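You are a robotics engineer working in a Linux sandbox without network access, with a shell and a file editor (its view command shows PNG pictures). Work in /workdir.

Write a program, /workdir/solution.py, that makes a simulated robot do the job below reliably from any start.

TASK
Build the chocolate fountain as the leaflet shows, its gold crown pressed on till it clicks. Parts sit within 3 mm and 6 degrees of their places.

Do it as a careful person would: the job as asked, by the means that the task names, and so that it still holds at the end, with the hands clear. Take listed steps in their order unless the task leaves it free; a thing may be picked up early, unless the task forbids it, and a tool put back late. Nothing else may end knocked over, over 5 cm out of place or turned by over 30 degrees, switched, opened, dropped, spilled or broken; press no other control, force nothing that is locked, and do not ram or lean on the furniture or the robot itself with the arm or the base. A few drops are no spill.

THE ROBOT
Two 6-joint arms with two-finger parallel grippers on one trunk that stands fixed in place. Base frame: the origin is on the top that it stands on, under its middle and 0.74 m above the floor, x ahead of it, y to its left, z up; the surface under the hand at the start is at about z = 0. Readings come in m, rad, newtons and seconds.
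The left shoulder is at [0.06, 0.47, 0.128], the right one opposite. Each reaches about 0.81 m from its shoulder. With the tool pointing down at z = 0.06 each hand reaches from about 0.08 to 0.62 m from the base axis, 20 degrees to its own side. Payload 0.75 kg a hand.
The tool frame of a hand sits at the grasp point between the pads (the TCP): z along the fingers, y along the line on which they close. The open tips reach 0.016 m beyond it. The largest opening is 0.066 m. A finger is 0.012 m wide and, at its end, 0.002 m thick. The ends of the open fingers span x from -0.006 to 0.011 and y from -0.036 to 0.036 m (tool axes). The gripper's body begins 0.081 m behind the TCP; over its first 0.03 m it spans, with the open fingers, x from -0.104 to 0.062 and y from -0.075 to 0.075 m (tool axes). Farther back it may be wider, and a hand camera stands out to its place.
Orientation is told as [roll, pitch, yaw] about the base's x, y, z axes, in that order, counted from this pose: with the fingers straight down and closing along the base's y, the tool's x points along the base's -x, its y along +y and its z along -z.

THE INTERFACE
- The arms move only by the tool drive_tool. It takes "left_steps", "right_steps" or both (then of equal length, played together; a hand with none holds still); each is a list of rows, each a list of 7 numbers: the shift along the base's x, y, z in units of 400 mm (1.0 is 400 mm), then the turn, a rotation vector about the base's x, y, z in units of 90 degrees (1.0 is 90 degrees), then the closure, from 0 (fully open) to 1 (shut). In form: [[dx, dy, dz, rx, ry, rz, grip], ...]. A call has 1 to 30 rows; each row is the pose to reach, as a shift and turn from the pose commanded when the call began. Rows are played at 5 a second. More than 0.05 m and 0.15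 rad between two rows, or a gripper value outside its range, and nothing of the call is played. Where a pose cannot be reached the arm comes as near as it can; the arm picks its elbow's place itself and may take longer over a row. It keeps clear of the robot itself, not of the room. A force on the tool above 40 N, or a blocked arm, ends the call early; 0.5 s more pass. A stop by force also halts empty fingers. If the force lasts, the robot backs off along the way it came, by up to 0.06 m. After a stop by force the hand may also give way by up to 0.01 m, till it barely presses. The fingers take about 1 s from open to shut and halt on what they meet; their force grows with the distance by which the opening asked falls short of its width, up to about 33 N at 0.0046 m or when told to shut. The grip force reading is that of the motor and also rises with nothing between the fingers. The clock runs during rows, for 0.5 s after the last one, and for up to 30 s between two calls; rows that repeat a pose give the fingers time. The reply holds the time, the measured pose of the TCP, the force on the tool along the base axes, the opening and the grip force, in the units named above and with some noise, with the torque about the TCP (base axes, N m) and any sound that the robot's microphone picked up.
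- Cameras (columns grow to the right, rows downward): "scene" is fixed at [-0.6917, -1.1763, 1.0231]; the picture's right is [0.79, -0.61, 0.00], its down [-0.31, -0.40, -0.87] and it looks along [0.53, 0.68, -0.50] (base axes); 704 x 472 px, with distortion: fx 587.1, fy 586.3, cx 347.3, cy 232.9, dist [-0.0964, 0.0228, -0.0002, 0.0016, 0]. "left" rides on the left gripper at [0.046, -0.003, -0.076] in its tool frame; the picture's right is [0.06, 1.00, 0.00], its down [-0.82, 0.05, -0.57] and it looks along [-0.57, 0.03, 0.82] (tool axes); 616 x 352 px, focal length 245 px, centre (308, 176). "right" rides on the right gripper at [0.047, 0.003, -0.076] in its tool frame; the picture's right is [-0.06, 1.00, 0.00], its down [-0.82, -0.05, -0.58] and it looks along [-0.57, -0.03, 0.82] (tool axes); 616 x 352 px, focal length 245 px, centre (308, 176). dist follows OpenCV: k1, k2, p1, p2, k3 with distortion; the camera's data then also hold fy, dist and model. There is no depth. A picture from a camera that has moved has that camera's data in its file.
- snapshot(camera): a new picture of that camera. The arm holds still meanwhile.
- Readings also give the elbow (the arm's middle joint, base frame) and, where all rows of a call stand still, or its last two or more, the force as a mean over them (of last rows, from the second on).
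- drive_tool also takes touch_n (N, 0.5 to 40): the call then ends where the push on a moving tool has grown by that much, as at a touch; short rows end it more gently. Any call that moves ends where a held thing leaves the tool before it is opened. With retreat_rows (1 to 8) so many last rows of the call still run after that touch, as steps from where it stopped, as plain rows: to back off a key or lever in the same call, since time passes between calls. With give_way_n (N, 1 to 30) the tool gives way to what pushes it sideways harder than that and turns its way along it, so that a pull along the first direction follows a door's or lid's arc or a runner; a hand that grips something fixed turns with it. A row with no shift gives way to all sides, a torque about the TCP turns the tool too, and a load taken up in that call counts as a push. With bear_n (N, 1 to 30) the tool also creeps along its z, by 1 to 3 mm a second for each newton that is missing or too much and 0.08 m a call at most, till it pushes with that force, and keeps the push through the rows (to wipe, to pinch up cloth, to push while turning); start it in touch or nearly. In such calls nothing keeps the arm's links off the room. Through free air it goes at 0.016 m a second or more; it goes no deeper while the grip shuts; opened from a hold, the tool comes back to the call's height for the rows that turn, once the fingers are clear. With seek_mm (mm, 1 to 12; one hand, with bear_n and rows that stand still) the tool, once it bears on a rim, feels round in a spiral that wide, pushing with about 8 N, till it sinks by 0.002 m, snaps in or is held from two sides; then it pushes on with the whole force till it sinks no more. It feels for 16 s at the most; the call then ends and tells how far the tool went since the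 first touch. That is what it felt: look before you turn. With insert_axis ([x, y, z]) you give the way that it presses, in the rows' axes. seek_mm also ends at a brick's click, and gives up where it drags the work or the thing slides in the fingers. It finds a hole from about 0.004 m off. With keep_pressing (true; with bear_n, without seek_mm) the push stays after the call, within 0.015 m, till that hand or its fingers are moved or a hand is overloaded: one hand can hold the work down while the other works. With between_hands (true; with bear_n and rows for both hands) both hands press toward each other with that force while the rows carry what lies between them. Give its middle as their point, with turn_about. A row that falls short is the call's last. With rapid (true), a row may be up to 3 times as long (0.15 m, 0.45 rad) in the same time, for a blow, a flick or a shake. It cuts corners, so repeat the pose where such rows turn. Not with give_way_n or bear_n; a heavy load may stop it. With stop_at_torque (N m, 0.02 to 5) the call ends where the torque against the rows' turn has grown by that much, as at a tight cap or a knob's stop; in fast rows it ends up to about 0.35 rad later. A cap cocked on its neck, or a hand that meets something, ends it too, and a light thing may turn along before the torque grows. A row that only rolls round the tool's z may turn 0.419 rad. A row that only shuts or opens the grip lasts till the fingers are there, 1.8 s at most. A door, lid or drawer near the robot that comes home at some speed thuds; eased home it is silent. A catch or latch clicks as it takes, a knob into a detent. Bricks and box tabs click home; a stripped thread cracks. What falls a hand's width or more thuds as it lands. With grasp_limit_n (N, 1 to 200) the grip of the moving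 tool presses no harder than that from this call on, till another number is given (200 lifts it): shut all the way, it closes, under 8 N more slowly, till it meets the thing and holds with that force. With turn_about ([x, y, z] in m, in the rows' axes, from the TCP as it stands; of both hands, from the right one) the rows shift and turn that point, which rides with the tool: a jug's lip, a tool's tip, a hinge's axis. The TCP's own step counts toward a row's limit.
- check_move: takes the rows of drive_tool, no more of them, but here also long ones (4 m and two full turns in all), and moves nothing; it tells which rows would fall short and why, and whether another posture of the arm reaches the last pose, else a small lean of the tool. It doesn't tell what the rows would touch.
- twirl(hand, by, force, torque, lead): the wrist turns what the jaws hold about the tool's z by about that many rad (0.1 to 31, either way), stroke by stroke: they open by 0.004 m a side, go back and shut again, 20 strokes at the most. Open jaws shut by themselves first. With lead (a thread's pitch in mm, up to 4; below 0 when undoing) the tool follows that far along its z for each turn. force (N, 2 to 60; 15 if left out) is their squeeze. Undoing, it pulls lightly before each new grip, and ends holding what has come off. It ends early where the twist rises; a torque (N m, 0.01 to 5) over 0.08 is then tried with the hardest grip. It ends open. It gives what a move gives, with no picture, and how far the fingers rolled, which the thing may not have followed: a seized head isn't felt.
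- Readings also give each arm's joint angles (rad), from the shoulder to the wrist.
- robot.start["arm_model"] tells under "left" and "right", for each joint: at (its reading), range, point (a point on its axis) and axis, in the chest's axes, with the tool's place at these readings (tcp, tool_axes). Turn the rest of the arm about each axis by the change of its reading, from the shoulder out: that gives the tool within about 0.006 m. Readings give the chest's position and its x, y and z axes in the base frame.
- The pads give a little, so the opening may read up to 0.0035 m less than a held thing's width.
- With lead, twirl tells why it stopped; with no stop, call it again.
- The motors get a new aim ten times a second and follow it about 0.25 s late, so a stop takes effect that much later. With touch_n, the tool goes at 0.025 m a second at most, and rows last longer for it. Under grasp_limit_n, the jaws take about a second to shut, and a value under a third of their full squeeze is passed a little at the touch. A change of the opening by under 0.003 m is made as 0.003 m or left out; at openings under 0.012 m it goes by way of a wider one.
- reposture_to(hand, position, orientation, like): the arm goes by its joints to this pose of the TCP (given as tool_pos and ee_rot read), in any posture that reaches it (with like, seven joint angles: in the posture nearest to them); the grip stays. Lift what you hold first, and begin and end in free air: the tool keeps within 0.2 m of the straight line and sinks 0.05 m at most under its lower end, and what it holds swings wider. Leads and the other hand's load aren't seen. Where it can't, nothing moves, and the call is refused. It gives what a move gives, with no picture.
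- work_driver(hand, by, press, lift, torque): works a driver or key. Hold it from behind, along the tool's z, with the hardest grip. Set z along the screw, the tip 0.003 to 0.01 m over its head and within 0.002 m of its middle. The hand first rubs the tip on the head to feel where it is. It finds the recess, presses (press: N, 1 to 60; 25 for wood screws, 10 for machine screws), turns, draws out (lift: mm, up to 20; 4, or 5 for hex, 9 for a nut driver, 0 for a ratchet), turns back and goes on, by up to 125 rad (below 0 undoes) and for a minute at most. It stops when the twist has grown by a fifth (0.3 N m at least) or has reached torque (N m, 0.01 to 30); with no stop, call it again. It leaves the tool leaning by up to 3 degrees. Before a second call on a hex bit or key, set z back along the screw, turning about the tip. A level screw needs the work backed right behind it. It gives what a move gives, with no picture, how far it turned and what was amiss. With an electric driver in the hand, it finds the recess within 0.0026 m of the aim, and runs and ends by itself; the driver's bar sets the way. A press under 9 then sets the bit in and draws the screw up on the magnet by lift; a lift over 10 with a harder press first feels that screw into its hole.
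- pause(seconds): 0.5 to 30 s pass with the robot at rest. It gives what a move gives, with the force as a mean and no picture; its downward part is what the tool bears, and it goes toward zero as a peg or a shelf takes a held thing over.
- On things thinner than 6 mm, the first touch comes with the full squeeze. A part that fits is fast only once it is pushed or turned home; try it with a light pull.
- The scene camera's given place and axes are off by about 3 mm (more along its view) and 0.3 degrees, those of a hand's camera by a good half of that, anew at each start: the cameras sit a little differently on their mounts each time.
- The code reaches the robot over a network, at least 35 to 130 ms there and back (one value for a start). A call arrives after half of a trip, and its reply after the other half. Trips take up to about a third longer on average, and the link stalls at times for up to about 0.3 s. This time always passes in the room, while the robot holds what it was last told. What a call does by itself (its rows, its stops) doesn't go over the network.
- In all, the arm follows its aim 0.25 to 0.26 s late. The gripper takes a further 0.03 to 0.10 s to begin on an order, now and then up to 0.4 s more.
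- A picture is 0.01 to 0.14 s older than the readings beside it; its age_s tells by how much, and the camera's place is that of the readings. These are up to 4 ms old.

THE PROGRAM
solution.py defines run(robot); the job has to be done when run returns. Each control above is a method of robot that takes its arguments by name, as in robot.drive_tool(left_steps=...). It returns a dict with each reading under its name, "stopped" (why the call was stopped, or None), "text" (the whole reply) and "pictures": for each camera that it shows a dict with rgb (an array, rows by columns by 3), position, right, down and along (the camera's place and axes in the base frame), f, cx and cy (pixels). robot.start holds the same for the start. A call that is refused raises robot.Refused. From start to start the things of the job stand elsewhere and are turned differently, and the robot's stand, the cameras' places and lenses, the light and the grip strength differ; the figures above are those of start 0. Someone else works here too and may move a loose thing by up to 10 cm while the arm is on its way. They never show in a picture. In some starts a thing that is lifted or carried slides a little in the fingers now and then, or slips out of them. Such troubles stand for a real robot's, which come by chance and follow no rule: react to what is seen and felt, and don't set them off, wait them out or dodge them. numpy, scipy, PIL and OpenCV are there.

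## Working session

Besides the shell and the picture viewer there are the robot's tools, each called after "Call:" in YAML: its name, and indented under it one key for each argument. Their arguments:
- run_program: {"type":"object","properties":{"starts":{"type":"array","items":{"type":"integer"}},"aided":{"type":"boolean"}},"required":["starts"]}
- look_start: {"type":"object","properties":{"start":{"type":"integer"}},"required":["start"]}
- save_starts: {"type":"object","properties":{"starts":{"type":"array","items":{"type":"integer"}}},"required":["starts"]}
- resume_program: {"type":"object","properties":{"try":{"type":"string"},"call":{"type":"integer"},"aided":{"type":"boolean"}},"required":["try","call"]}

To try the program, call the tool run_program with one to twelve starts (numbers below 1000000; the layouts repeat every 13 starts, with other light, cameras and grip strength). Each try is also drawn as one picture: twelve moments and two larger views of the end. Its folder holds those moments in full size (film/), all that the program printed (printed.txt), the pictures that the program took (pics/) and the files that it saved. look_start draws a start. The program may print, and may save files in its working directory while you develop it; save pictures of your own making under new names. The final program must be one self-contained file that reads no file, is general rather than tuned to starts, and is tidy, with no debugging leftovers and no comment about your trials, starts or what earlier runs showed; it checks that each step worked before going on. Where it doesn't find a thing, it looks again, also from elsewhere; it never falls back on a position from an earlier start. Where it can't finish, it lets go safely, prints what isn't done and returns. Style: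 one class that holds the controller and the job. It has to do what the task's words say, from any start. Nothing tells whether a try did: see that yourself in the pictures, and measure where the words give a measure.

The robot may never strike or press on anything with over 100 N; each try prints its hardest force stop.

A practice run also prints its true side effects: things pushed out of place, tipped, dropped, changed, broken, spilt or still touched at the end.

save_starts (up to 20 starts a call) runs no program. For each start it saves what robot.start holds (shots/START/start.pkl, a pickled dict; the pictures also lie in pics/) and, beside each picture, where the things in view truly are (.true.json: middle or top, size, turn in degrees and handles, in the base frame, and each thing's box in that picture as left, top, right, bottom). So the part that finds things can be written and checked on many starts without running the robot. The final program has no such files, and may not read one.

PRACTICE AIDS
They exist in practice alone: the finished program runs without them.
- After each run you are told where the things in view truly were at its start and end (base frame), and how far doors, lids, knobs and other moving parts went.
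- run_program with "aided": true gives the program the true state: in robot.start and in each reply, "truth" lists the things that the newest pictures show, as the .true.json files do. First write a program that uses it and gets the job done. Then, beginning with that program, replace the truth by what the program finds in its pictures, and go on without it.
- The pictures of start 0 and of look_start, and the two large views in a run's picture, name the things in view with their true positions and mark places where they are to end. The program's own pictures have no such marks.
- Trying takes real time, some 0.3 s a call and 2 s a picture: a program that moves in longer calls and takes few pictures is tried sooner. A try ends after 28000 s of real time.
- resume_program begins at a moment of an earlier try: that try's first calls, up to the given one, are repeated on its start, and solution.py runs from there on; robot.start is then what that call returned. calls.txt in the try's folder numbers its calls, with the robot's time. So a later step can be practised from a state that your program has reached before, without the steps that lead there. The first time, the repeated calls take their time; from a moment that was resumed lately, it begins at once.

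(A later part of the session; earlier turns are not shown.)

```bash
cd /workdir && for s in 111 112 113 114 115 116; do echo "== $s"; grep -E "PRINT|MOVED|RECOVER|REFUSED|^   !" runs/030_start$s/log.txt | grep -v "every row" | cut -c1-230; done
```

```text
== 111
   ! 183 drive_tool None ['the left tool went since the first touch: [0.0022, 0.0016, -0.0006]']
   ! 372 check_move None ["right hand would fall short: row 1 (row 1: the arm would meet the robot's body; short by 0.007 m and 0.017 rad; no clear posture reaches the last pose from here; it does with the tool turned by [-0.122, 
   ! 373 check_move None ["right hand would fall short: row 1 (row 1: the arm can't take that pose from this posture; short by 0.274 m and 0.873 rad; no clear posture reaches the last pose from here; it does with the tool turned b
   ! 618 drive_tool None ['heard: snap']
PRINT The fountain is built and its crown has clicked.
PRINT cpu 203.53802017499999
== 112
   MOVED 145 auger holder [0.341, 0.49, 0.017] [0.337, 0.491, 0.017] 0
   ! 290 check_move None ['left hand would fall short: row 1 (row 1: the arm would meet the other arm; short by 0.145 m and 0.14 rad; no clear posture reaches the last pose from here; it does with the tool turned by [0.017, -0.175
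   ! 291 check_move None ['left hand would fall short: row 1 (row 1: the arm would meet the other arm; short by 0.137 m and 0.07 rad; no clear posture reaches the last pose from here; it does with the tool turned by [0.0, -0.349, 
   ! 292 check_move None ['left hand would fall short: row 1 (row 1: the arm would meet the other arm; short by 0.086 m and 0.035 rad; no clear posture reaches the last pose from here; it does with the tool turned by [-0.052, -0.3
   MOVED 535 fountain crown [0.533, -0.28, 0.013] [0.617, -0.277, 0.013] 0
PRINT Trouble with the crown: the crown is not where it was
RECOVER 536 crown None
   ! 640 drive_tool None ['heard: snap']
   ! 705 drive_tool None ['the right tool went since the first touch: [-0.0017, -0.0011, -0.0008]']
PRINT The fountain is built and its crown has clicked.
PRINT cpu 227.528453323
== 113
   ! 123 drive_tool None ['the left tool went since the first touch: [0.0035, -0.005, -0.0038]']
PRINT Trouble with the basin: the basin has slipped
RECOVER 123 basin None
   MOVED 126 fountain basin [0.375, 0.051, 0.088] [0.375, 0.051, 0.094] 0
   MOVED 127 fountain basin [0.375, 0.051, 0.094] [0.375, 0.051, 0.099] 0
   MOVED 128 fountain basin [0.375, 0.051, 0.099] [0.376, 0.053, 0.12] 4
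   MOVED 129 fountain basin [0.376, 0.053, 0.12] [0.377, 0.052, 0.125] 4
   MOVED 130 fountain basin [0.377, 0.052, 0.125] [0.375, 0.05, 0.135] 4
   MOVED 131 fountain basin [0.375, 0.05, 0.135] [0.377, 0.049, 0.17] 4
   MOVED 134 fountain basin [0.377, 0.049, 0.171] [0.373, 0.054, 0.171] 0
   MOVED 139 fountain basin [0.373, 0.053, 0.171] [0.374, 0.049, 0.159] 0
   MOVED 140 fountain basin [0.374, 0.049, 0.159] [0.374, 0.05, 0.147] 0
   MOVED 143 fountain basin [0.373, 0.05, 0.147] [0.373, 0.049, 0.14] 0
   MOVED 144 fountain basin [0.373, 0.049, 0.14] [0.372, 0.049, 0.135] 0
   MOVED 147 fountain basin [0.372, 0.049, 0.134] [0.372, 0.049, 0.13] 0
   MOVED 148 fountain basin [0.372, 0.049, 0.13] [0.373, 0.05, 0.126] 0
   MOVED 160 fountain basin [0.375, 0.049, 0.117] [0.374, 0.05, 0.105] 1
   MOVED 163 fountain basin [0.374, 0.05, 0.104] [0.375, 0.05, 0.094] 1
   MOVED 166 fountain basin [0.375, 0.05, 0.093] [0.375, 0.05, 0.089] 1
   ! 392 drive_tool stopped in row 3 (right hand): it sank and bears again, or is held from two sides; the commanded pose is now the measured one ['the right tool went since the first touch: [-0.0012, -0.0014, -0.0351]', 'stopped 
PRINT Trouble with the large tier: stopped in row 3 (right hand): it sank and bears again, or is held from two sides; the commanded pose is now the measured one
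RECOVER 392 large tier None
   MOVED 396 large fountain tier [0.373, 0.049, 0.129] [0.374, 0.049, 0.135] 2
   MOVED 397 large fountain tier [0.374, 0.049, 0.135] [0.374, 0.05, 0.149] 1
   MOVED 398 large fountain tier [0.374, 0.05, 0.149] [0.373, 0.051, 0.161] 1
   MOVED 399 large fountain tier [0.373, 0.051, 0.161] [0.373, 0.051, 0.17] 1
   MOVED 400 large fountain tier [0.373, 0.051, 0.17] [0.373, 0.052, 0.177] 1
   MOVED 401 large fountain tier [0.373, 0.052, 0.177] [0.372, 0.05, 0.185] 1
   MOVED 402 large fountain tier [0.372, 0.05, 0.185] [0.373, 0.05, 0.194] 1
   MOVED 403 large fountain tier [0.373, 0.05, 0.194] [0.374, 0.051, 0.202] 1
   MOVED 404 large fountain tier [0.374, 0.051, 0.202] [0.374, 0.049, 0.209] 1
   MOVED 405 large fountain tier [0.374, 0.049, 0.209] [0.374, 0.05, 0.216] 1
   MOVED 406 large fountain tier [0.374, 0.05, 0.216] [0.374, 0.05, 0.225] 1
   MOVED 407 large fountain tier [0.374, 0.05, 0.225] [0.373, 0.051, 0.235] 1
   MOVED 408 large fountain tier [0.373, 0.051, 0.235] [0.373, 0.051, 0.242] 1
   MOVED 409 large fountain tier [0.373, 0.051, 0.242] [0.373, 0.051, 0.248] 1
   MOVED 410 large fountain tier [0.373, 0.051, 0.248] [0.372, 0.051, 0.256] 1
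   MOVED 411 large fountain tier [0.372, 0.051, 0.256] [0.373, 0.051, 0.267] 1
   MOVED 412 large fountain tier [0.373, 0.051, 0.267] [0.372, 0.048, 0.307] 0
   MOVED 419 large fountain tier [0.374, 0.047, 0.307] [0.374, 0.049, 0.28] 0
   MOVED 420 large fountain tier [0.374, 0.049, 0.28] [0.374, 0.05, 0.256] 0
   MOVED 423 large fountain tier [0.373, 0.05, 0.256] [0.373, 0.05, 0.232] 0
   MOVED 424 large fountain tier [0.373, 0.05, 0.232] [0.373, 0.05, 0.215] 1
   MOVED 427 large fountain tier [0.373, 0.05, 0.214] [0.373, 0.05, 0.2] 1
   MOVED 428 large fountain tier [0.373, 0.05, 0.2] [0.374, 0.05, 0.19] 1
   MOVED 431 large fountain tier [0.374, 0.05, 0.189] [0.375, 0.049, 0.181] 1
   MOVED 432 large fountain tier [0.375, 0.049, 0.181] [0.375, 0.05, 0.176] 1
   MOVED 435 large fountain tier [0.375, 0.05, 0.175] [0.375, 0.049, 0.17] 0
   MOVED 444 large fountain tier [0.374, 0.049, 0.165] [0.374, 0.05, 0.161] 0
   MOVED 447 large fountain tier [0.374, 0.05, 0.161] [0.374, 0.05, 0.15] 0
   MOVED 450 large fountain tier [0.374, 0.05, 0.15] [0.373, 0.049, 0.138] 0
   MOVED 453 large fountain tier [0.373, 0.049, 0.137] [0.373, 0.05, 0.129] 0
   ! 697 drive_tool None ['heard: snap']
PRINT The fountain is built and its crown has clicked.
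PRINT cpu 242.031399536
== 114
   MOVED 150 auger holder [0.258, 0.406, 0.017] [0.252, 0.406, 0.017] 0
   ! 348 drive_tool stopped in row 3 (right hand): it sank and bears again, or is held from two sides; the commanded pose is now the measured one ['the right tool went since the first touch: [0.0011, 0.001, -0.0106]', 'stopped in 
PRINT Trouble with the large tier: stopped in row 3 (right hand): it sank and bears again, or is held from two sides; the commanded pose is now the measured one
RECOVER 348 large tier None
   MOVED 352 large fountain tier [0.375, 0.0, 0.153] [0.376, 0.0, 0.161] 8
   MOVED 353 large fountain tier [0.376, 0.0, 0.161] [0.374, 0.002, 0.174] 6
   MOVED 354 large fountain tier [0.374, 0.002, 0.174] [0.375, 0.001, 0.186] 6
   MOVED 355 large fountain tier [0.375, 0.001, 0.186] [0.376, 0.0, 0.193] 6
   MOVED 356 large fountain tier [0.376, 0.0, 0.193] [0.375, 0.0, 0.2] 6
   MOVED 357 large fountain tier [0.375, 0.0, 0.2] [0.377, 0.001, 0.209] 7
   MOVED 358 large fountain tier [0.377, 0.001, 0.209] [0.377, 0.0, 0.217] 7
   MOVED 359 large fountain tier [0.377, 0.0, 0.217] [0.377, 0.001, 0.225] 7
   MOVED 360 large fountain tier [0.377, 0.001, 0.225] [0.374, -0.001, 0.234] 7
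   MOVED 361 large fountain tier [0.374, -0.001, 0.234] [0.375, 0.0, 0.242] 7
   MOVED 362 large fountain tier [0.375, 0.0, 0.242] [0.375, 0.001, 0.247] 7
   MOVED 363 large fountain tier [0.375, 0.001, 0.247] [0.376, 0.002, 0.261] 6
   MOVED 365 large fountain tier [0.375, 0.001, 0.261] [0.375, -0.001, 0.303] 6
   MOVED 367 large fountain tier [0.375, -0.001, 0.303] [0.375, 0.001, 0.285] 3
   MOVED 372 large fountain tier [0.375, 0.001, 0.286] [0.374, 0.001, 0.26] 0
   MOVED 373 large fountain tier [0.374, 0.001, 0.26] [0.372, -0.001, 0.242] 1
   MOVED 376 large fountain tier [0.372, -0.001, 0.242] [0.372, -0.003, 0.231] 1
   MOVED 377 large fountain tier [0.372, -0.003, 0.231] [0.374, -0.001, 0.214] 0
   MOVED 378 large fountain tier [0.374, -0.001, 0.214] [0.374, -0.001, 0.201] 0
   MOVED 381 large fountain tier [0.374, -0.001, 0.2] [0.375, 0.001, 0.192] 0
   MOVED 382 large fountain tier [0.375, 0.001, 0.192] [0.376, -0.001, 0.18] 1
   MOVED 386 large fountain tier [0.376, 0.0, 0.179] [0.376, -0.001, 0.175] 1
   MOVED 401 large fountain tier [0.374, 0.0, 0.16] [0.374, 0.0, 0.15] 0
   MOVED 404 large fountain tier [0.374, 0.0, 0.149] [0.374, 0.001, 0.138] 0
   MOVED 407 large fountain tier [0.374, 0.001, 0.137] [0.374, 0.001, 0.13] 0
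   ! 415 check_move None ["right hand would fall short: row 1 (row 1: the arm can't take that pose from this posture; short by 0.248 m and 1.414 rad; another posture of the arm reaches the last pose)"]
   ! 622 drive_tool stopped in row 3 (right hand): it sank and bears again, or is held from two sides; the commanded pose is now the measured one ['the right tool went since the first touch: [0.0004, 0.0007, -0.0069]', 'stopped in
PRINT Trouble with the crown: stopped in row 3 (right hand): it sank and bears again, or is held from two sides; the commanded pose is now the measured one
RECOVER 622 crown None
   MOVED 626 fountain crown [0.375, 0.0, 0.238] [0.376, 0.001, 0.25] 4
   MOVED 627 fountain crown [0.376, 0.001, 0.25] [0.376, 0.001, 0.259] 4
   MOVED 628 fountain crown [0.376, 0.001, 0.259] [0.376, 0.001, 0.3] 4
   MOVED 630 fountain crown [0.376, 0.001, 0.3] [0.378, 0.001, 0.282] 2
   MOVED 635 fountain crown [0.377, 0.001, 0.282] [0.373, -0.001, 0.271] 0
   MOVED 636 fountain crown [0.373, -0.001, 0.271] [0.373, 0.0, 0.266] 0
   MOVED 639 fountain crown [0.373, 0.0, 0.266] [0.373, 0.0, 0.261] 1
   MOVED 640 fountain crown [0.373, 0.0, 0.261] [0.374, 0.0, 0.257] 1
   MOVED 652 fountain crown [0.376, 0.0, 0.248] [0.375, 0.0, 0.243] 0
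   MOVED 658 fountain crown [0.374, 0.0, 0.239] [0.375, 0.002, 0.234] 0
   ! 690 drive_tool None ['heard: snap']
   MOVED 706 auger guide [0.322, -0.501, 0.017] [0.25, -0.562, 0.017] 0
PRINT Trouble with the guide: the guide is not where it was
RECOVER 707 guide None
   ! 722 check_move None ["right hand would fall short: row 1 (row 1: the arm would meet the robot's body; short by 0.027 m and 0.087 rad; no clear posture reaches the last pose from here; it does with the tool turned by [0.0, 0.1
   ! 785 drive_tool None ['the right tool went since the first touch: [-0.0001, -0.0008, -0.0008]']
   ! 791 drive_tool None ["right hand out of reach, approached as far as the arm can: row 1 (row 1: the arm can't take that pose from this posture; short by 0.0 m and 0.052 rad)"]
PRINT The fountain is built and its crown has clicked.
PRINT cpu 235.25355825900002
== 115
   ! 191 drive_tool None ['the left tool went since the first touch: [0.0003, 0.001, -0.0014]']
   ! 502 drive_tool stopped in row 3 (right hand): it sank and bears again, or is held from two sides; the commanded pose is now the measured one ['the right tool went since the first touch: [0.0006, -0.0003, -0.0214]', 'stopped i
PRINT Trouble with the small tier: stopped in row 3 (right hand): it sank and bears again, or is held from two sides; the commanded pose is now the measured one
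RECOVER 502 small tier None
   MOVED 506 small fountain tier [0.376, 0.001, 0.201] [0.377, 0.003, 0.216] 1
   MOVED 508 small fountain tier [0.376, 0.003, 0.216] [0.377, 0.003, 0.229] 2
   MOVED 509 small fountain tier [0.377, 0.003, 0.229] [0.377, 0.003, 0.236] 2
   MOVED 510 small fountain tier [0.377, 0.003, 0.236] [0.378, 0.002, 0.246] 1
   MOVED 511 small fountain tier [0.378, 0.002, 0.246] [0.377, 0.001, 0.257] 1
   MOVED 512 small fountain tier [0.377, 0.001, 0.257] [0.378, 0.002, 0.267] 1
   MOVED 513 small fountain tier [0.378, 0.002, 0.267] [0.374, 0.003, 0.304] 1
   MOVED 515 small fountain tier [0.374, 0.003, 0.304] [0.373, 0.001, 0.29] 1
   MOVED 520 small fountain tier [0.373, 0.001, 0.289] [0.376, 0.0, 0.266] 1
   MOVED 523 small fountain tier [0.376, -0.001, 0.266] [0.376, -0.003, 0.257] 0
   MOVED 524 small fountain tier [0.376, -0.003, 0.257] [0.375, -0.002, 0.253] 1
   MOVED 530 small fountain tier [0.372, 0.0, 0.247] [0.375, -0.001, 0.242] 1
   MOVED 543 small fountain tier [0.375, 0.0, 0.23] [0.375, 0.0, 0.224] 0
   MOVED 546 small fountain tier [0.375, 0.0, 0.223] [0.375, -0.001, 0.213] 1
   MOVED 549 small fountain tier [0.375, -0.001, 0.213] [0.375, -0.001, 0.201] 1
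   ! 644 drive_tool None ['heard: snap']
PRINT The fountain is built and its crown has clicked.
PRINT cpu 218.83536741700001
== 116
   ! 624 drive_tool None ['heard: snap']
   ! 629 check_move None ["right hand would fall short: row 1 (row 1: the arm would meet the robot's body; short by 0.065 m and 0.628 rad; no clear posture reaches the last pose from here; it does with the tool turned by [-0.192, 
   ! 630 check_move None ["right hand would fall short: row 1 (row 1: the arm would meet the robot's body; short by 0.065 m and 0.593 rad; no clear posture reaches the last pose from here)"]
   ! 631 check_move None ["right hand would fall short: row 1 (row 1: the arm would meet the robot's body; short by 0.066 m and 0.611 rad; no clear posture reaches the last pose from here)"]
   ! 632 check_move None ["right hand would fall short: row 1 (row 1: the arm would meet the robot's body; short by 0.066 m and 0.576 rad; no clear posture reaches the last pose from here)"]
   ! 633 check_move None ["right hand would fall short: row 1 (row 1: the arm would meet the robot's body; short by 0.068 m and 0.576 rad; no clear posture reaches the last pose from here)"]
   ! 634 check_move None ["right hand would fall short: row 1 (row 1: the arm would meet the robot's body; short by 0.057 m and 0.367 rad; no clear posture reaches the last pose from here)"]
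   ! 635 check_move None ["right hand would fall short: row 1 (row 1: the arm would meet the robot's body; short by 0.061 m and 0.401 rad; no clear posture reaches the last pose from here; it does with the tool turned by [0.052, 0
   ! 636 check_move None ["right hand would fall short: row 1 (row 1: the arm would meet the robot's body; short by 0.067 m and 0.593 rad; no clear posture reaches the last pose from here)"]
   ! 637 check_move None ["right hand would fall short: row 1 (row 1: the arm would meet the robot's body; short by 0.059 m and 0.367 rad; no clear posture reaches the last pose from here)"]
   ! 638 check_move None ["right hand would fall short: row 1 (row 1: the arm would meet the robot's body; short by 0.07 m and 0.576 rad; no clear posture reaches the last pose from here)"]
   ! 639 check_move None ["right hand would fall short: row 1 (row 1: the arm would meet the robot's body; short by 0.058 m and 0.332 rad; no clear posture reaches the last pose from here)"]
   ! 640 check_move None ["right hand would fall short: row 1 (row 1: the arm would meet the robot's body; short by 0.057 m and 0.559 rad; no clear posture reaches the last pose from here; it does with the tool turned by [-0.192, 
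   ! 641 check_move None ["right hand would fall short: row 1 (row 1: the arm would meet the robot's body; short by 0.06 m and 0.559 rad; no clear posture reaches the last pose from here; it does with the tool turned by [-0.332, 0
< truncated lines 168-180 >
...rm would meet the robot's body; short by 0.057 m and 0.524 rad; no clear posture reaches the last pose from here)"]
   ! 655 check_move None ["right hand would fall short: row 1 (row 1: the arm would meet the robot's body; short by 0.059 m and 0.524 rad; no clear posture reaches the last pose from here)"]
   ! 656 check_move None ["right hand would fall short: row 1 (row 1: the arm would meet the robot's body; short by 0.031 m and 0.192 rad; no clear posture reaches the last pose from here; it does with the tool turned by [0.0, 0.1
   ! 657 check_move None ["right hand would fall short: row 1 (row 1: the arm would meet the robot's body; short by 0.036 m and 0.244 rad; no clear posture reaches the last pose from here; it does with the tool turned by [0.017, 0
   ! 658 check_move None ["right hand would fall short: row 1 (row 1: the arm would meet the robot's body; short by 0.059 m and 0.541 rad; no clear posture reaches the last pose from here)"]
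   ! 659 check_move None ["right hand would fall short: row 1 (row 1: the arm would meet the robot's body; short by 0.037 m and 0.227 rad; no clear posture reaches the last pose from here; it does with the tool turned by [0.175, 0
   ! 660 check_move None ["right hand would fall short: row 1 (row 1: the arm would meet the robot's body; short by 0.061 m and 0.524 rad; no clear posture reaches the last pose from here)"]
   ! 661 check_move None ["right hand would fall short: row 1 (row 1: the arm would meet the robot's body; short by 0.037 m and 0.209 rad; no clear posture reaches the last pose from here; it does with the tool turned by [-0.052, 
PRINT Trouble with the guide: no hand can get at the guide
RECOVER 661 guide None
   ! 675 check_move None ["right hand would fall short: row 1 (row 1: the arm would meet the robot's body; short by 0.06 m and 0.785 rad; no clear posture reaches the last pose from here; it does with the tool turned by [-0.209, -
   ! 676 check_move None ["right hand would fall short: row 1 (row 1: the arm would meet the robot's body; short by 0.078 m and 1.065 rad; no clear posture reaches the last pose from here)"]
   ! 677 check_move None ["right hand would fall short: row 1 (row 1: the arm would meet the robot's body; short by 0.076 m and 1.047 rad; no clear posture reaches the last pose from here)"]
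   ! 678 check_move None ["right hand would fall short: row 1 (row 1: the arm would meet the robot's body; short by 0.082 m and 1.169 rad; no clear posture reaches the last pose from here)"]
   ! 679 check_move None ["right hand would fall short: row 1 (row 1: the arm would meet the robot's body; short by 0.103 m and 1.466 rad; no clear posture reaches the last pose from here)"]
   ! 680 check_move None ["right hand would fall short: row 1 (row 1: the arm would meet the robot's body; short by 0.072 m and 0.506 rad; no clear posture reaches the last pose from here; it does with the tool turned by [0.192, 0
   ! 681 check_move None ["right hand would fall short: row 1 (row 1: the arm would meet the robot's body; short by 0.073 m and 0.541 rad; no clear posture reaches the last pose from here; it does with the tool turned by [0.017, 0
   ! 682 check_move None ["right hand would fall short: row 1 (row 1: the arm would meet the robot's body; short by 0.079 m and 1.134 rad; no clear posture reaches the last pose from here)"]
   ! 683 check_move None ["right hand would fall short: row 1 (row 1: the arm would meet the robot's body; short by 0.073 m and 1.03 rad; no clear posture reaches the last pose from here)"]
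   ! 684 check_move None ["right hand would fall short: row 1 (row 1: the arm would meet the robot's body; short by 0.074 m and 0.524 rad; no clear posture reaches the last pose from here; it does with the tool turned by [0.0, 0.3
   ! 685 check_move None ['right hand would fall short: row 1 (row 1: joint 6 at its end (1 is at the shoulder); short by 0.039 m and 0.541 rad; no clear posture reaches the last pose from here; it does with the tool turned by [0.
   ! 686 check_move None ["right hand would fall short: row 1 (row 1: the arm would meet the robot's body; short by 0.069 m and 0.96 rad; no clear posture reaches the last pose from here; it does with the tool turned by [-0.209, -
   ! 687 check_move None ["right hand would fall short: row 1 (row 1: the arm would meet the robot's body; short by 0.063 m and 0.873 rad; no clear posture reaches the last pose from here; it does with the tool turned by [-0.262, 
   ! 688 check_move None ["right hand would fall short: row 1 (row 1: the arm would meet the robot's body; short by 0.074 m and 1.082 rad; no clear posture reaches the last pose from here)"]
   ! 689 check_move None ["right hand would fall short: row 1 (row 1: the arm would meet the robot's body; short by 0.064 m and 0.925 rad; no clear posture reaches the last pose from here)"]
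   ! 690 check_move None ["right hand would fall short: row 1 (row 1: the arm would meet the robot's body; short by 0.067 m and 0.489 rad; another posture of the arm reaches the last pose)"]
PRINT Trouble with the guide: the guide is not where it was
RECOVER 702 guide None
   ! 718 check_move None ["right hand would fall short: row 1 (row 1: the arm would meet the robot's body; short by 0.062 m and 0.82 rad; no clear posture reaches the last pose from here; it does with the tool turned by [-0.209, -
   ! 719 check_move None ["right hand would fall short: row 1 (row 1: the arm would meet the robot's body; short by 0.078 m and 1.082 rad; no clear posture reaches the last pose from here)"]
   ! 720 check_move None ["right hand would fall short: row 1 (row 1: the arm would meet the robot's body; short by 0.076 m and 1.047 rad; no clear posture reaches the last pose from here)"]
   ! 721 check_move None ["right hand would fall short: row 1 (row 1: the arm would meet the robot's body; short by 0.082 m and 1.169 rad; no clear posture reaches the last pose from here)"]
   ! 722 check_move None ["right hand would fall short: row 1 (row 1: the arm would meet the robot's body; short by 0.104 m and 1.466 rad; no clear posture reaches the last pose from here)"]
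   ! 723 check_move None ["right hand would fall short: row 1 (row 1: the arm would meet the robot's body; short by 0.072 m and 0.506 rad; no clear posture reaches the last pose from here; it does with the tool turned by [0.192, 0
   ! 724 check_move None ["right hand would fall short: row 1 (row 1: the arm would meet the robot's body; short by 0.073 m and 0.559 rad; no clear posture reaches the last pose from here; it does with the tool turned by [0.192, 0
   ! 725 check_move None ["right hand would fall short: row 1 (row 1: the arm would meet the robot's body; short by 0.079 m and 1.134 rad; no clear posture reaches the last pose from here)"]
   ! 726 check_move None ["right hand would fall short: row 1 (row 1: the arm would meet the robot's body; short by 0.072 m and 1.03 rad; no clear posture reaches the last pose from here)"]
   ! 727 check_move None ["right hand would fall short: row 1 (row 1: the arm would meet the robot's body; short by 0.074 m and 0.524 rad; no clear posture reaches the last pose from here; it does with the tool turned by [0.0, 0.3
   ! 728 check_move None ["right hand would fall short: row 1 (row 1: the arm would meet the robot's body; short by 0.044 m and 0.593 rad; no clear posture reaches the last pose from here; it does with the tool turned by [0.052, -
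   ! 729 check_move None ["right hand would fall short: row 1 (row 1: the arm would meet the robot's body; short by 0.07 m and 0.977 rad; no clear posture reaches the last pose from here; it does with the tool turned by [-0.209, -
   ! 730 check_move None ["right hand would fall short: row 1 (row 1: the arm would meet the robot's body; short by 0.065 m and 0.908 rad; no clear posture reaches the last pose from here; it does with the tool turned by [-0.262, 
   ! 731 check_move None ["right hand would fall short: row 1 (row 1: the arm would meet the robot's body; short by 0.074 m and 1.082 rad; no clear posture reaches the last pose from here)"]
   ! 732 check_move None ["right hand would fall short: row 1 (row 1: the arm would meet the robot's body; short by 0.064 m and 0.925 rad; no clear posture reaches the last pose from here)"]
   ! 733 check_move None ["right hand would fall short: row 1 (row 1: the arm would meet the robot's body; short by 0.067 m and 0.489 rad; another posture of the arm reaches the last pose)"]
PRINT Trouble with the guide: the guide is not where it was
RECOVER 745 guide None
   ! 761 check_move None ["right hand would fall short: row 1 (row 1: the arm would meet the robot's body; short by 0.064 m and 0.838 rad; no clear posture reaches the last pose from here; it does with the tool turned by [-0.209, 
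   ! 762 check_move None ["right hand would fall short: row 1 (row 1: the arm would meet the robot's body; short by 0.079 m and 1.082 rad; no clear posture reaches the last pose from here)"]
   ! 763 check_move None ["right hand would fall short: row 1 (row 1: the arm would meet the robot's body; short by 0.077 m and 1.065 rad; no clear posture reaches the last pose from here)"]
   ! 764 check_move None ["right hand would fall short: row 1 (row 1: the arm would meet the robot's body; short by 0.082 m and 1.187 rad; no clear posture reaches the last pose from here)"]
   ! 765 check_move None ["right hand would fall short: row 1 (row 1: the arm would meet the robot's body; short by 0.072 m and 0.524 rad; no clear posture reaches the last pose from here; it does with the tool turned by [0.0, 0.3
   ! 766 check_move None ["right hand would fall short: row 1 (row 1: the arm would meet the robot's body; short by 0.073 m and 0.559 rad; no clear posture reaches the last pose from here; it does with the tool turned by [0.192, 0
   ! 767 check_move None ["right hand would fall short: row 1 (row 1: the arm would meet the robot's body; short by 0.08 m and 1.134 rad; no clear posture reaches the last pose from here)"]
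   ! 768 check_move None ["right hand would fall short: row 1 (row 1: the arm would meet the robot's body; short by 0.072 m and 1.03 rad; no clear posture reaches the last pose from here)"]
   ! 769 check_move None ["right hand would fall short: row 1 (row 1: the arm would meet the robot's body; short by 0.074 m and 0.524 rad; no clear posture reaches the last pose from here; it does with the tool turned by [0.0, 0.3
   ! 770 check_move None ["right hand would fall short: row 1 (row 1: the arm would meet the robot's body; short by 0.045 m and 0.611 rad; no clear posture reaches the last pose from here; it does with the tool turned by [-0.105, 
   ! 771 check_move None ["right hand would fall short: row 1 (row 1: the arm would meet the robot's body; short by 0.07 m and 0.977 rad; no clear posture reaches the last pose from here; it does with the tool turned by [-0.227, -
   ! 772 check_move None ["right hand would fall short: row 1 (row 1: the arm would meet the robot's body; short by 0.067 m and 0.942 rad; no clear posture reaches the last pose from here; it does with the tool turned by [-0.262, 
   ! 773 check_move None ["right hand would fall short: row 1 (row 1: the arm would meet the robot's body; short by 0.075 m and 1.082 rad; no clear posture reaches the last pose from here)"]
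   ! 774 check_move None ["right hand would fall short: row 1 (row 1: the arm would meet the robot's body; short by 0.067 m and 0.506 rad; another posture of the arm reaches the last pose)"]
PRINT Trouble with the guide: the guide is not where it was
RECOVER 786 guide None
   ! 802 check_move None ["right hand would fall short: row 1 (row 1: the arm would meet the robot's body; short by 0.064 m and 0.855 rad; no clear posture reaches the last pose from here; it does with the tool turned by [-0.209, 
   ! 803 check_move None ["right hand would fall short: row 1 (row 1: the arm would meet the robot's body; short by 0.079 m and 1.082 rad; no clear posture reaches the last pose from here)"]
   ! 804 check_move None ["right hand would fall short: row 1 (row 1: the arm would meet the robot's body; short by 0.077 m and 1.065 rad; no clear posture reaches the last pose from here)"]
   ! 805 check_move None ["right hand would fall short: row 1 (row 1: the arm would meet the robot's body; short by 0.082 m and 1.187 rad; no clear posture reaches the last pose from here)"]
   ! 806 check_move None ["right hand would fall short: row 1 (row 1: the arm would meet the robot's body; short by 0.072 m and 0.506 rad; no clear posture reaches the last pose from here; it does with the tool turned by [0.0, 0.3
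   ! 807 check_move None ["right hand would fall short: row 1 (row 1: the arm would meet the robot's body; short by 0.073 m and 0.559 rad; no clear posture reaches the last pose from here; it does with the tool turned by [0.192, 0
   ! 808 check_move None ["right hand would fall short: row 1 (row 1: the arm would meet the robot's body; short by 0.08 m and 1.134 rad; no clear posture reaches the last pose from here)"]
   ! 809 check_move None ["right hand would fall short: row 1 (row 1: the arm would meet the robot's body; short by 0.073 m and 1.03 rad; no clear posture reaches the last pose from here)"]
   ! 810 check_move None ["right hand would fall short: row 1 (row 1: the arm would meet the robot's body; short by 0.073 m and 0.524 rad; no clear posture reaches the last pose from here; it does with the tool turned by [0.0, 0.3
   ! 811 check_move None ["right hand would fall short: row 1 (row 1: the arm would meet the robot's body; short by 0.045 m and 0.628 rad; no clear posture reaches the last pose from here; it does with the tool turned by [-0.105, 
   ! 812 check_move None ["right hand would fall short: row 1 (row 1: the arm would meet the robot's body; short by 0.07 m and 0.977 rad; no clear posture reaches the last pose from here; it does with the tool turned by [-0.227, -
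   ! 813 check_move None ["right hand would fall short: row 1 (row 1: the arm would meet the robot's body; short by 0.068 m and 0.942 rad; no clear posture reaches the last pose from here; it does with the tool turned by [-0.401, 
   ! 814 check_move None ["right hand would fall short: row 1 (row 1: the arm would meet the robot's body; short by 0.075 m and 1.082 rad; no clear posture reaches the last pose from here)"]
   ! 815 check_move None ["right hand would fall short: row 1 (row 1: the arm would meet the robot's body; short by 0.067 m and 0.489 rad; no clear posture reaches the last pose from here; it does with the tool turned by [0.0, 0.1
   ! 816 check_move None ["right hand would fall short: row 1 (row 1: the arm would meet the robot's body; short by 0.069 m and 0.541 rad; another posture of the arm reaches the last pose)"]
PRINT The fountain is built and its crown has clicked.
PRINT cpu 239.701135377
```

```bash
cd /workdir && awk '/MARK added crown/{f=1} f' runs/030_start116/log.txt | grep -v "^    fit" | cut -c1-200 | head -120
```

```text
MARK added crown call 628 t=716.3
   ! 629 check_move None ["right hand would fall short: row 1 (row 1: the arm would meet the robot's body; short by 0.065 m and 0.628 rad; no clear posture reaches the last pose from here; it does wit
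   ! 630 check_move None ["right hand would fall short: row 1 (row 1: the arm would meet the robot's body; short by 0.065 m and 0.593 rad; no clear posture reaches the last pose from here)"]
   ! 631 check_move None ["right hand would fall short: row 1 (row 1: the arm would meet the robot's body; short by 0.066 m and 0.611 rad; no clear posture reaches the last pose from here)"]
   ! 632 check_move None ["right hand would fall short: row 1 (row 1: the arm would meet the robot's body; short by 0.066 m and 0.576 rad; no clear posture reaches the last pose from here)"]
   ! 633 check_move None ["right hand would fall short: row 1 (row 1: the arm would meet the robot's body; short by 0.068 m and 0.576 rad; no clear posture reaches the last pose from here)"]
   ! 634 check_move None ["right hand would fall short: row 1 (row 1: the arm would meet the robot's body; short by 0.057 m and 0.367 rad; no clear posture reaches the last pose from here)"]
   ! 635 check_move None ["right hand would fall short: row 1 (row 1: the arm would meet the robot's body; short by 0.061 m and 0.401 rad; no clear posture reaches the last pose from here; it does wit
   ! 636 check_move None ["right hand would fall short: row 1 (row 1: the arm would meet the robot's body; short by 0.067 m and 0.593 rad; no clear posture reaches the last pose from here)"]
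   ! 637 check_move None ["right hand would fall short: row 1 (row 1: the arm would meet the robot's body; short by 0.059 m and 0.367 rad; no clear posture reaches the last pose from here)"]
   ! 638 check_move None ["right hand would fall short: row 1 (row 1: the arm would meet the robot's body; short by 0.07 m and 0.576 rad; no clear posture reaches the last pose from here)"]
   ! 639 check_move None ["right hand would fall short: row 1 (row 1: the arm would meet the robot's body; short by 0.058 m and 0.332 rad; no clear posture reaches the last pose from here)"]
   ! 640 check_move None ["right hand would fall short: row 1 (row 1: the arm would meet the robot's body; short by 0.057 m and 0.559 rad; no clear posture reaches the last pose from here; it does wit
   ! 641 check_move None ["right hand would fall short: row 1 (row 1: the arm would meet the robot's body; short by 0.06 m and 0.559 rad; no clear posture reaches the last pose from here; it does with
   ! 642 check_move None ["right hand would fall short: row 1 (row 1: the arm would meet the robot's body; short by 0.061 m and 0.576 rad; no clear posture reaches the last pose from here)"]
   ! 643 check_move None ["right hand would fall short: row 1 (row 1: the arm would meet the robot's body; short by 0.061 m and 0.541 rad; no clear posture reaches the last pose from here)"]
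   ! 644 check_move None ["right hand would fall short: row 1 (row 1: the arm would meet the robot's body; short by 0.062 m and 0.541 rad; no clear posture reaches the last pose from here)"]
   ! 645 check_move None ["right hand would fall short: row 1 (row 1: the arm would meet the robot's body; short by 0.041 m and 0.262 rad; no clear posture reaches the last pose from here; it does wit
   ! 646 check_move None ["right hand would fall short: row 1 (row 1: the arm would meet the robot's body; short by 0.047 m and 0.297 rad; no clear posture reaches the last pose from here; it does wit
   ! 647 check_move None ["right hand would fall short: row 1 (row 1: the arm would meet the robot's body; short by 0.062 m and 0.559 rad; no clear posture reaches the last pose from here)"]
   ! 648 check_move None ["right hand would fall short: row 1 (row 1: the arm would meet the robot's body; short by 0.045 m and 0.279 rad; no clear posture reaches the last pose from here; it does wit
   ! 649 check_move None ["right hand would fall short: row 1 (row 1: the arm would meet the robot's body; short by 0.064 m and 0.541 rad; no clear posture reaches the last pose from here)"]
   ! 650 check_move None ["right hand would fall short: row 1 (row 1: the arm would meet the robot's body; short by 0.046 m and 0.262 rad; no clear posture reaches the last pose from here)"]
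   ! 651 check_move None ["right hand would fall short: row 1 (row 1: the arm would meet the robot's body; short by 0.052 m and 0.524 rad; no clear posture reaches the last pose from here; it does wit
   ! 652 check_move None ["right hand would fall short: row 1 (row 1: the arm would meet the robot's body; short by 0.056 m and 0.524 rad; no clear posture reaches the last pose from here; it does wit
   ! 653 check_move None ["right hand would fall short: row 1 (row 1: the arm would meet the robot's body; short by 0.057 m and 0.541 rad; no clear posture reaches the last pose from here; it does wit
   ! 654 check_move None ["right hand would fall short: row 1 (row 1: the arm would meet the robot's body; short by 0.057 m and 0.524 rad; no clear posture reaches the last pose from here)"]
   ! 655 check_move None ["right hand would fall short: row 1 (row 1: the arm would meet the robot's body; short by 0.059 m and 0.524 rad; no clear posture reaches the last pose from here)"]
   ! 656 check_move None ["right hand would fall short: row 1 (row 1: the arm would meet the robot's body; short by 0.031 m and 0.192 rad; no clear posture reaches the last pose from here; it does wit
   ! 657 check_move None ["right hand would fall short: row 1 (row 1: the arm would meet the robot's body; short by 0.036 m and 0.244 rad; no clear posture reaches the last pose from here; it does wit
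   ! 658 check_move None ["right hand would fall short: row 1 (row 1: the arm would meet the robot's body; short by 0.059 m and 0.541 rad; no clear posture reaches the last pose from here)"]
   ! 659 check_move None ["right hand would fall short: row 1 (row 1: the arm would meet the robot's body; short by 0.037 m and 0.227 rad; no clear posture reaches the last pose from here; it does wit
   ! 660 check_move None ["right hand would fall short: row 1 (row 1: the arm would meet the robot's body; short by 0.061 m and 0.524 rad; no clear posture reaches the last pose from here)"]
   ! 661 check_move None ["right hand would fall short: row 1 (row 1: the arm would meet the robot's body; short by 0.037 m and 0.209 rad; no clear posture reaches the last pose from here; it does wit
PRINT Trouble with the guide: no hand can get at the guide
RECOVER 661 guide None
  drive 663 left cmd [0. 0. 0.]  got [-2.  -0.5  0. ] [ 0.   0.3 -0.6] gap 66.0 F [-4.4  4.3 -5.6]  
  drive 664 right cmd [0. 0. 0.]  got [ 0.  -0.1  0. ] [ 0. -0.  0.] gap 66.0 F [2.  0.6 0.6]  
    guess guide on None 3 views 8 poses -> True [ 167.2 -382.4    0. ] yaw 0
   ! 675 check_move None ["right hand would fall short: row 1 (row 1: the arm would meet the robot's body; short by 0.06 m and 0.785 rad; no clear posture reaches the last pose from here; it does with
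   ! 676 check_move None ["right hand would fall short: row 1 (row 1: the arm would meet the robot's body; short by 0.078 m and 1.065 rad; no clear posture reaches the last pose from here)"]
   ! 677 check_move None ["right hand would fall short: row 1 (row 1: the arm would meet the robot's body; short by 0.076 m and 1.047 rad; no clear posture reaches the last pose from here)"]
   ! 678 check_move None ["right hand would fall short: row 1 (row 1: the arm would meet the robot's body; short by 0.082 m and 1.169 rad; no clear posture reaches the last pose from here)"]
   ! 679 check_move None ["right hand would fall short: row 1 (row 1: the arm would meet the robot's body; short by 0.103 m and 1.466 rad; no clear posture reaches the last pose from here)"]
   ! 680 check_move None ["right hand would fall short: row 1 (row 1: the arm would meet the robot's body; short by 0.072 m and 0.506 rad; no clear posture reaches the last pose from here; it does wit
   ! 681 check_move None ["right hand would fall short: row 1 (row 1: the arm would meet the robot's body; short by 0.073 m and 0.541 rad; no clear posture reaches the last pose from here; it does wit
   ! 682 check_move None ["right hand would fall short: row 1 (row 1: the arm would meet the robot's body; short by 0.079 m and 1.134 rad; no clear posture reaches the last pose from here)"]
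   ! 683 check_move None ["right hand would fall short: row 1 (row 1: the arm would meet the robot's body; short by 0.073 m and 1.03 rad; no clear posture reaches the last pose from here)"]
   ! 684 check_move None ["right hand would fall short: row 1 (row 1: the arm would meet the robot's body; short by 0.074 m and 0.524 rad; no clear posture reaches the last pose from here; it does wit
   ! 685 check_move None ['right hand would fall short: row 1 (row 1: joint 6 at its end (1 is at the shoulder); short by 0.039 m and 0.541 rad; no clear posture reaches the last pose from here; it do
   ! 686 check_move None ["right hand would fall short: row 1 (row 1: the arm would meet the robot's body; short by 0.069 m and 0.96 rad; no clear posture reaches the last pose from here; it does with
   ! 687 check_move None ["right hand would fall short: row 1 (row 1: the arm would meet the robot's body; short by 0.063 m and 0.873 rad; no clear posture reaches the last pose from here; it does wit
   ! 688 check_move None ["right hand would fall short: row 1 (row 1: the arm would meet the robot's body; short by 0.074 m and 1.082 rad; no clear posture reaches the last pose from here)"]
   ! 689 check_move None ["right hand would fall short: row 1 (row 1: the arm would meet the robot's body; short by 0.064 m and 0.925 rad; no clear posture reaches the last pose from here)"]
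   ! 690 check_move None ["right hand would fall short: row 1 (row 1: the arm would meet the robot's body; short by 0.067 m and 0.489 rad; another posture of the arm reaches the last pose)"]
PLAN guide right tilt 50 yaw 270 space 3 q [ 66.4   9.3 137.2 -18.   81.6 167.1]
  drive 692 right cmd [0. 0. 0.]  got [-0.1  0.2  0.1] [-0.  0. -0.] gap 66.0 F [ 1.7 -5.5 -2.9]  
  drive 697 right cmd [-1.3 -3.1 -2.8] [-2.   0.2  0.3] got [-1.2 -3.7 -2.8] [-2.4  0.1  0.5] gap 66.0 F [2.4 1.7 3. ]  
  drive 699 right cmd [ -0.2 -34.2 -28.8] [ 0.  0. -0.] got [ -2.8 -35.5 -30. ] [-1.2  0.  -0.3] gap 66.0 F [1.2 5.8 1.9]  
  drive 701 right cmd [  2.7 -19.6 -16.2] [ 1.5  0.1 -0. ] got [  3.  -20.9 -17.2] [ 0.9 -0.  -0.2] gap 66.0 F [ 2.5 10.5 -4.5]  
PRINT Trouble with the guide: the guide is not where it was
RECOVER 702 guide None
  drive 704 left cmd [0. 0. 0.]  got [-0.  0. -0.] [ 0.1 -0.   0. ] gap 66.0 F [ 1.9 -0.8  0.5]  
  drive 705 right cmd [0. 0. 0.]  got [-0.1 -0.2  0. ] [-0. -0. -0.] gap 66.0 F [ 2.6  9.3 -5. ]  
  drive 706 right cmd [ 0.1 54.1 44.4] [0. 0. 0.] got [ 0.5 52.8 43.6] [0.5 0.2 0.2] gap 66.0 F [-1.8 -7.6 -1.4]  
    guess guide on None 3 views 8 poses -> True [ 166.7 -382.7    0. ] yaw 0
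   ! 718 check_move None ["right hand would fall short: row 1 (row 1: the arm would meet the robot's body; short by 0.062 m and 0.82 rad; no clear posture reaches the last pose from here; it does with
   ! 719 check_move None ["right hand would fall short: row 1 (row 1: the arm would meet the robot's body; short by 0.078 m and 1.082 rad; no clear posture reaches the last pose from here)"]
   ! 720 check_move None ["right hand would fall short: row 1 (row 1: the arm would meet the robot's body; short by 0.076 m and 1.047 rad; no clear posture reaches the last pose from here)"]
   ! 721 check_move None ["right hand would fall short: row 1 (row 1: the arm would meet the robot's body; short by 0.082 m and 1.169 rad; no clear posture reaches the last pose from here)"]
   ! 722 check_move None ["right hand would fall short: row 1 (row 1: the arm would meet the robot's body; short by 0.104 m and 1.466 rad; no clear posture reaches the last pose from here)"]
   ! 723 check_move None ["right hand would fall short: row 1 (row 1: the arm would meet the robot's body; short by 0.072 m and 0.506 rad; no clear posture reaches the last pose from here; it does wit
   ! 724 check_move None ["right hand would fall short: row 1 (row 1: the arm would meet the robot's body; short by 0.073 m and 0.559 rad; no clear posture reaches the last pose from here; it does wit
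   ! 725 check_move None ["right hand would fall short: row 1 (row 1: the arm would meet the robot's body; short by 0.079 m and 1.134 rad; no clear posture reaches the last pose from here)"]
   ! 726 check_move None ["right hand would fall short: row 1 (row 1: the arm would meet the robot's body; short by 0.072 m and 1.03 rad; no clear posture reaches the last pose from here)"]
   ! 727 check_move None ["right hand would fall short: row 1 (row 1: the arm would meet the robot's body; short by 0.074 m and 0.524 rad; no clear posture reaches the last pose from here; it does wit
   ! 728 check_move None ["right hand would fall short: row 1 (row 1: the arm would meet the robot's body; short by 0.044 m and 0.593 rad; no clear posture reaches the last pose from here; it does wit
   ! 729 check_move None ["right hand would fall short: row 1 (row 1: the arm would meet the robot's body; short by 0.07 m and 0.977 rad; no clear posture reaches the last pose from here; it does with
   ! 730 check_move None ["right hand would fall short: row 1 (row 1: the arm would meet the robot's body; short by 0.065 m and 0.908 rad; no clear posture reaches the last pose from here; it does wit
   ! 731 check_move None ["right hand would fall short: row 1 (row 1: the arm would meet the robot's body; short by 0.074 m and 1.082 rad; no clear posture reaches the last pose from here)"]
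   ! 732 check_move None ["right hand would fall short: row 1 (row 1: the arm would meet the robot's body; short by 0.064 m and 0.925 rad; no clear posture reaches the last pose from here)"]
   ! 733 check_move None ["right hand would fall short: row 1 (row 1: the arm would meet the robot's body; short by 0.067 m and 0.489 rad; another posture of the arm reaches the last pose)"]
PLAN guide right tilt 50 yaw 270 space 3 q [ 66.5   9.3 137.2 -18.   81.6 167.1]
  drive 735 right cmd [0. 0. 0.]  got [0.  0.2 0.1] [ 0.  0. -0.] gap 66.0 F [ 1.6 -5.1 -4.2]  
  drive 740 right cmd [-1.1 -3.3 -2.8] [-1.9  0.   0.1] got [-1.  -4.  -3.3] [-2.3 -0.1  0.3] gap 66.0 F [0.7 1.4 3.3]  
  drive 742 right cmd [ -0.1 -33.9 -28.5] [ 0.  0. -0.] got [ -1.5 -33.6 -27.8] [-1.1 -0.  -0.2] gap 66.0 F [0.7 5.4 1.7]  
  drive 744 right cmd [  1.5 -21.2 -18. ] [ 1.5  0.2 -0. ] got [ -0. -23. -20.] [ 0.9 -0.  -0.4] gap 66.0 F [ 3.1  8.7 -2.3]  
PRINT Trouble with the guide: the guide is not where it was
RECOVER 745 guide None
  drive 747 left cmd [0. 0. 0.]  got [0. 0. 0.] [0. 0. 0.] gap 66.0 F [ 1.4 -0.7  0.1]  
  drive 748 right cmd [0. 0. 0.]  got [-0.  -0.  -0.3] [-0. -0. -0.] gap 66.0 F [ 2.2  6.8 -2.3]  
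  drive 749 right cmd [ 0.2 54.1 44.4] [0. 0. 0.] got [ 1.9 49.9 42.2] [0.1 0.3 0.4] gap 66.0 F [-1.3 -6.8 -3.6]  
    guess guide on None 3 views 8 poses -> True [ 166.6 -382.9    0. ] yaw 0
   ! 761 check_move None ["right hand would fall short: row 1 (row 1: the arm would meet the robot's body; short by 0.064 m and 0.838 rad; no clear posture reaches the last pose from here; it does wit
   ! 762 check_move None ["right hand would fall short: row 1 (row 1: the arm would meet the robot's body; short by 0.079 m and 1.082 rad; no clear posture reaches the last pose from here)"]
   ! 763 check_move None ["right hand would fall short: row 1 (row 1: the arm would meet the robot's body; short by 0.077 m and 1.065 rad; no clear posture reaches the last pose from here)"]
   ! 764 check_move None ["right hand would fall short: row 1 (row 1: the arm would meet the robot's body; short by 0.082 m and 1.187 rad; no clear posture reaches the last pose from here)"]
   ! 765 check_move None ["right hand would fall short: row 1 (row 1: the arm would meet the robot's body; short by 0.072 m and 0.524 rad; no clear posture reaches the last pose from here; it does wit
   ! 766 check_move None ["right hand would fall short: row 1 (row 1: the arm would meet the robot's body; short by 0.073 m and 0.559 rad; no clear posture reaches the last pose from here; it does wit
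   ! 767 check_move None ["right hand would fall short: row 1 (row 1: the arm would meet the robot's body; short by 0.08 m and 1.134 rad; no clear posture reaches the last pose from here)"]
   ! 768 check_move None ["right hand would fall short: row 1 (row 1: the arm would meet the robot's body; short by 0.072 m and 1.03 rad; no clear posture reaches the last pose from here)"]
   ! 769 check_move None ["right hand would fall short: row 1 (row 1: the arm would meet the robot's body; short by 0.074 m and 0.524 rad; no clear posture reaches the last pose from here; it does wit
   ! 770 check_move None ["right hand would fall short: row 1 (row 1: the arm would meet the robot's body; short by 0.045 m and 0.611 rad; no clear posture reaches the last pose from here; it does wit
   ! 771 check_move None ["right hand would fall short: row 1 (row 1: the arm would meet the robot's body; short by 0.07 m and 0.977 rad; no clear posture reaches the last pose from here; it does with
   ! 772 check_move None ["right hand would fall short: row 1 (row 1: the arm would meet the robot's body; short by 0.067 m and 0.942 rad; no clear posture reaches the last pose from here; it does wit
   ! 773 check_move None ["right hand would fall short: row 1 (row 1: the arm would meet the robot's body; short by 0.075 m and 1.082 rad; no clear posture reaches the last pose from here)"]
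   ! 774 check_move None ["right hand would fall short: row 1 (row 1: the arm would meet the robot's body; short by 0.067 m and 0.506 rad; another posture of the arm reaches the last pose)"]
PLAN guide right tilt 50 yaw 270 space 3 q [ 66.4   9.3 137.2 -18.   81.6 167.1]
  drive 776 right cmd [0. 0. 0.]  got [0.  0.2 0.2] [ 0. -0.  0.] gap 66.0 F [ 0.8 -6.2 -4.6]  
  drive 781 right cmd [-0.9 -2.8 -2.4] [-1.7  0.1  0.1] got [-1.2 -3.4 -2.9] [-1.7 -0.   0. ] gap 66.0 F [1.  1.3 2.7]  
  drive 783 right cmd [  0.3 -34.  -28.4] [0. 0. 0.] got [ -1.8 -36.3 -28.9] [-1.4 -0.  -0.2] gap 66.0 F [1.5 7.6 0.4]  
  drive 785 right cmd [  2.2 -18.6 -16.8] [0. 0. 0.] got [  2.9 -17.2 -15. ] [ 0.6 -0.6 -0.4] gap 66.0 F [0.3 5.7 3.6]  
PRINT Trouble with the guide: the guide is not where it was
RECOVER 786 guide None
  drive 788 left cmd [0. 0. 0.]  got [ 0.  0. -0.] [0. 0. 0.] gap 66.0 F [ 0.7 -1.   0.5]  
  drive 789 right cmd [0. 0. 0.]  got [-0.  -0.1 -0.1] [-0.1  0.   0. ] gap 66.0 F [0.4 2.9 3.9]  
  drive 790 right cmd [-0.  54.3 44.2] [0. 0. 0.] got [ 1.2 50.8 42.1] [-0.   0.4  0.4] gap 66.0 F [ -1.8 -11.5   0.3]  
    guess guide on None 3 views 8 poses -> True [ 166.4 -384.5    0. ] yaw 0
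   ! 802 check_move None ["right hand would fall short: row 1 (row 1: the arm would meet the robot's body; short by 0.064 m and 0.855 rad; no clear posture reaches the last pose from here; it does wit
   ! 803 check_move None ["right hand would fall short: row 1 (row 1: the arm would meet the robot's body; short by 0.079 m and 1.082 rad; no clear posture reaches the last pose from here)"]
```

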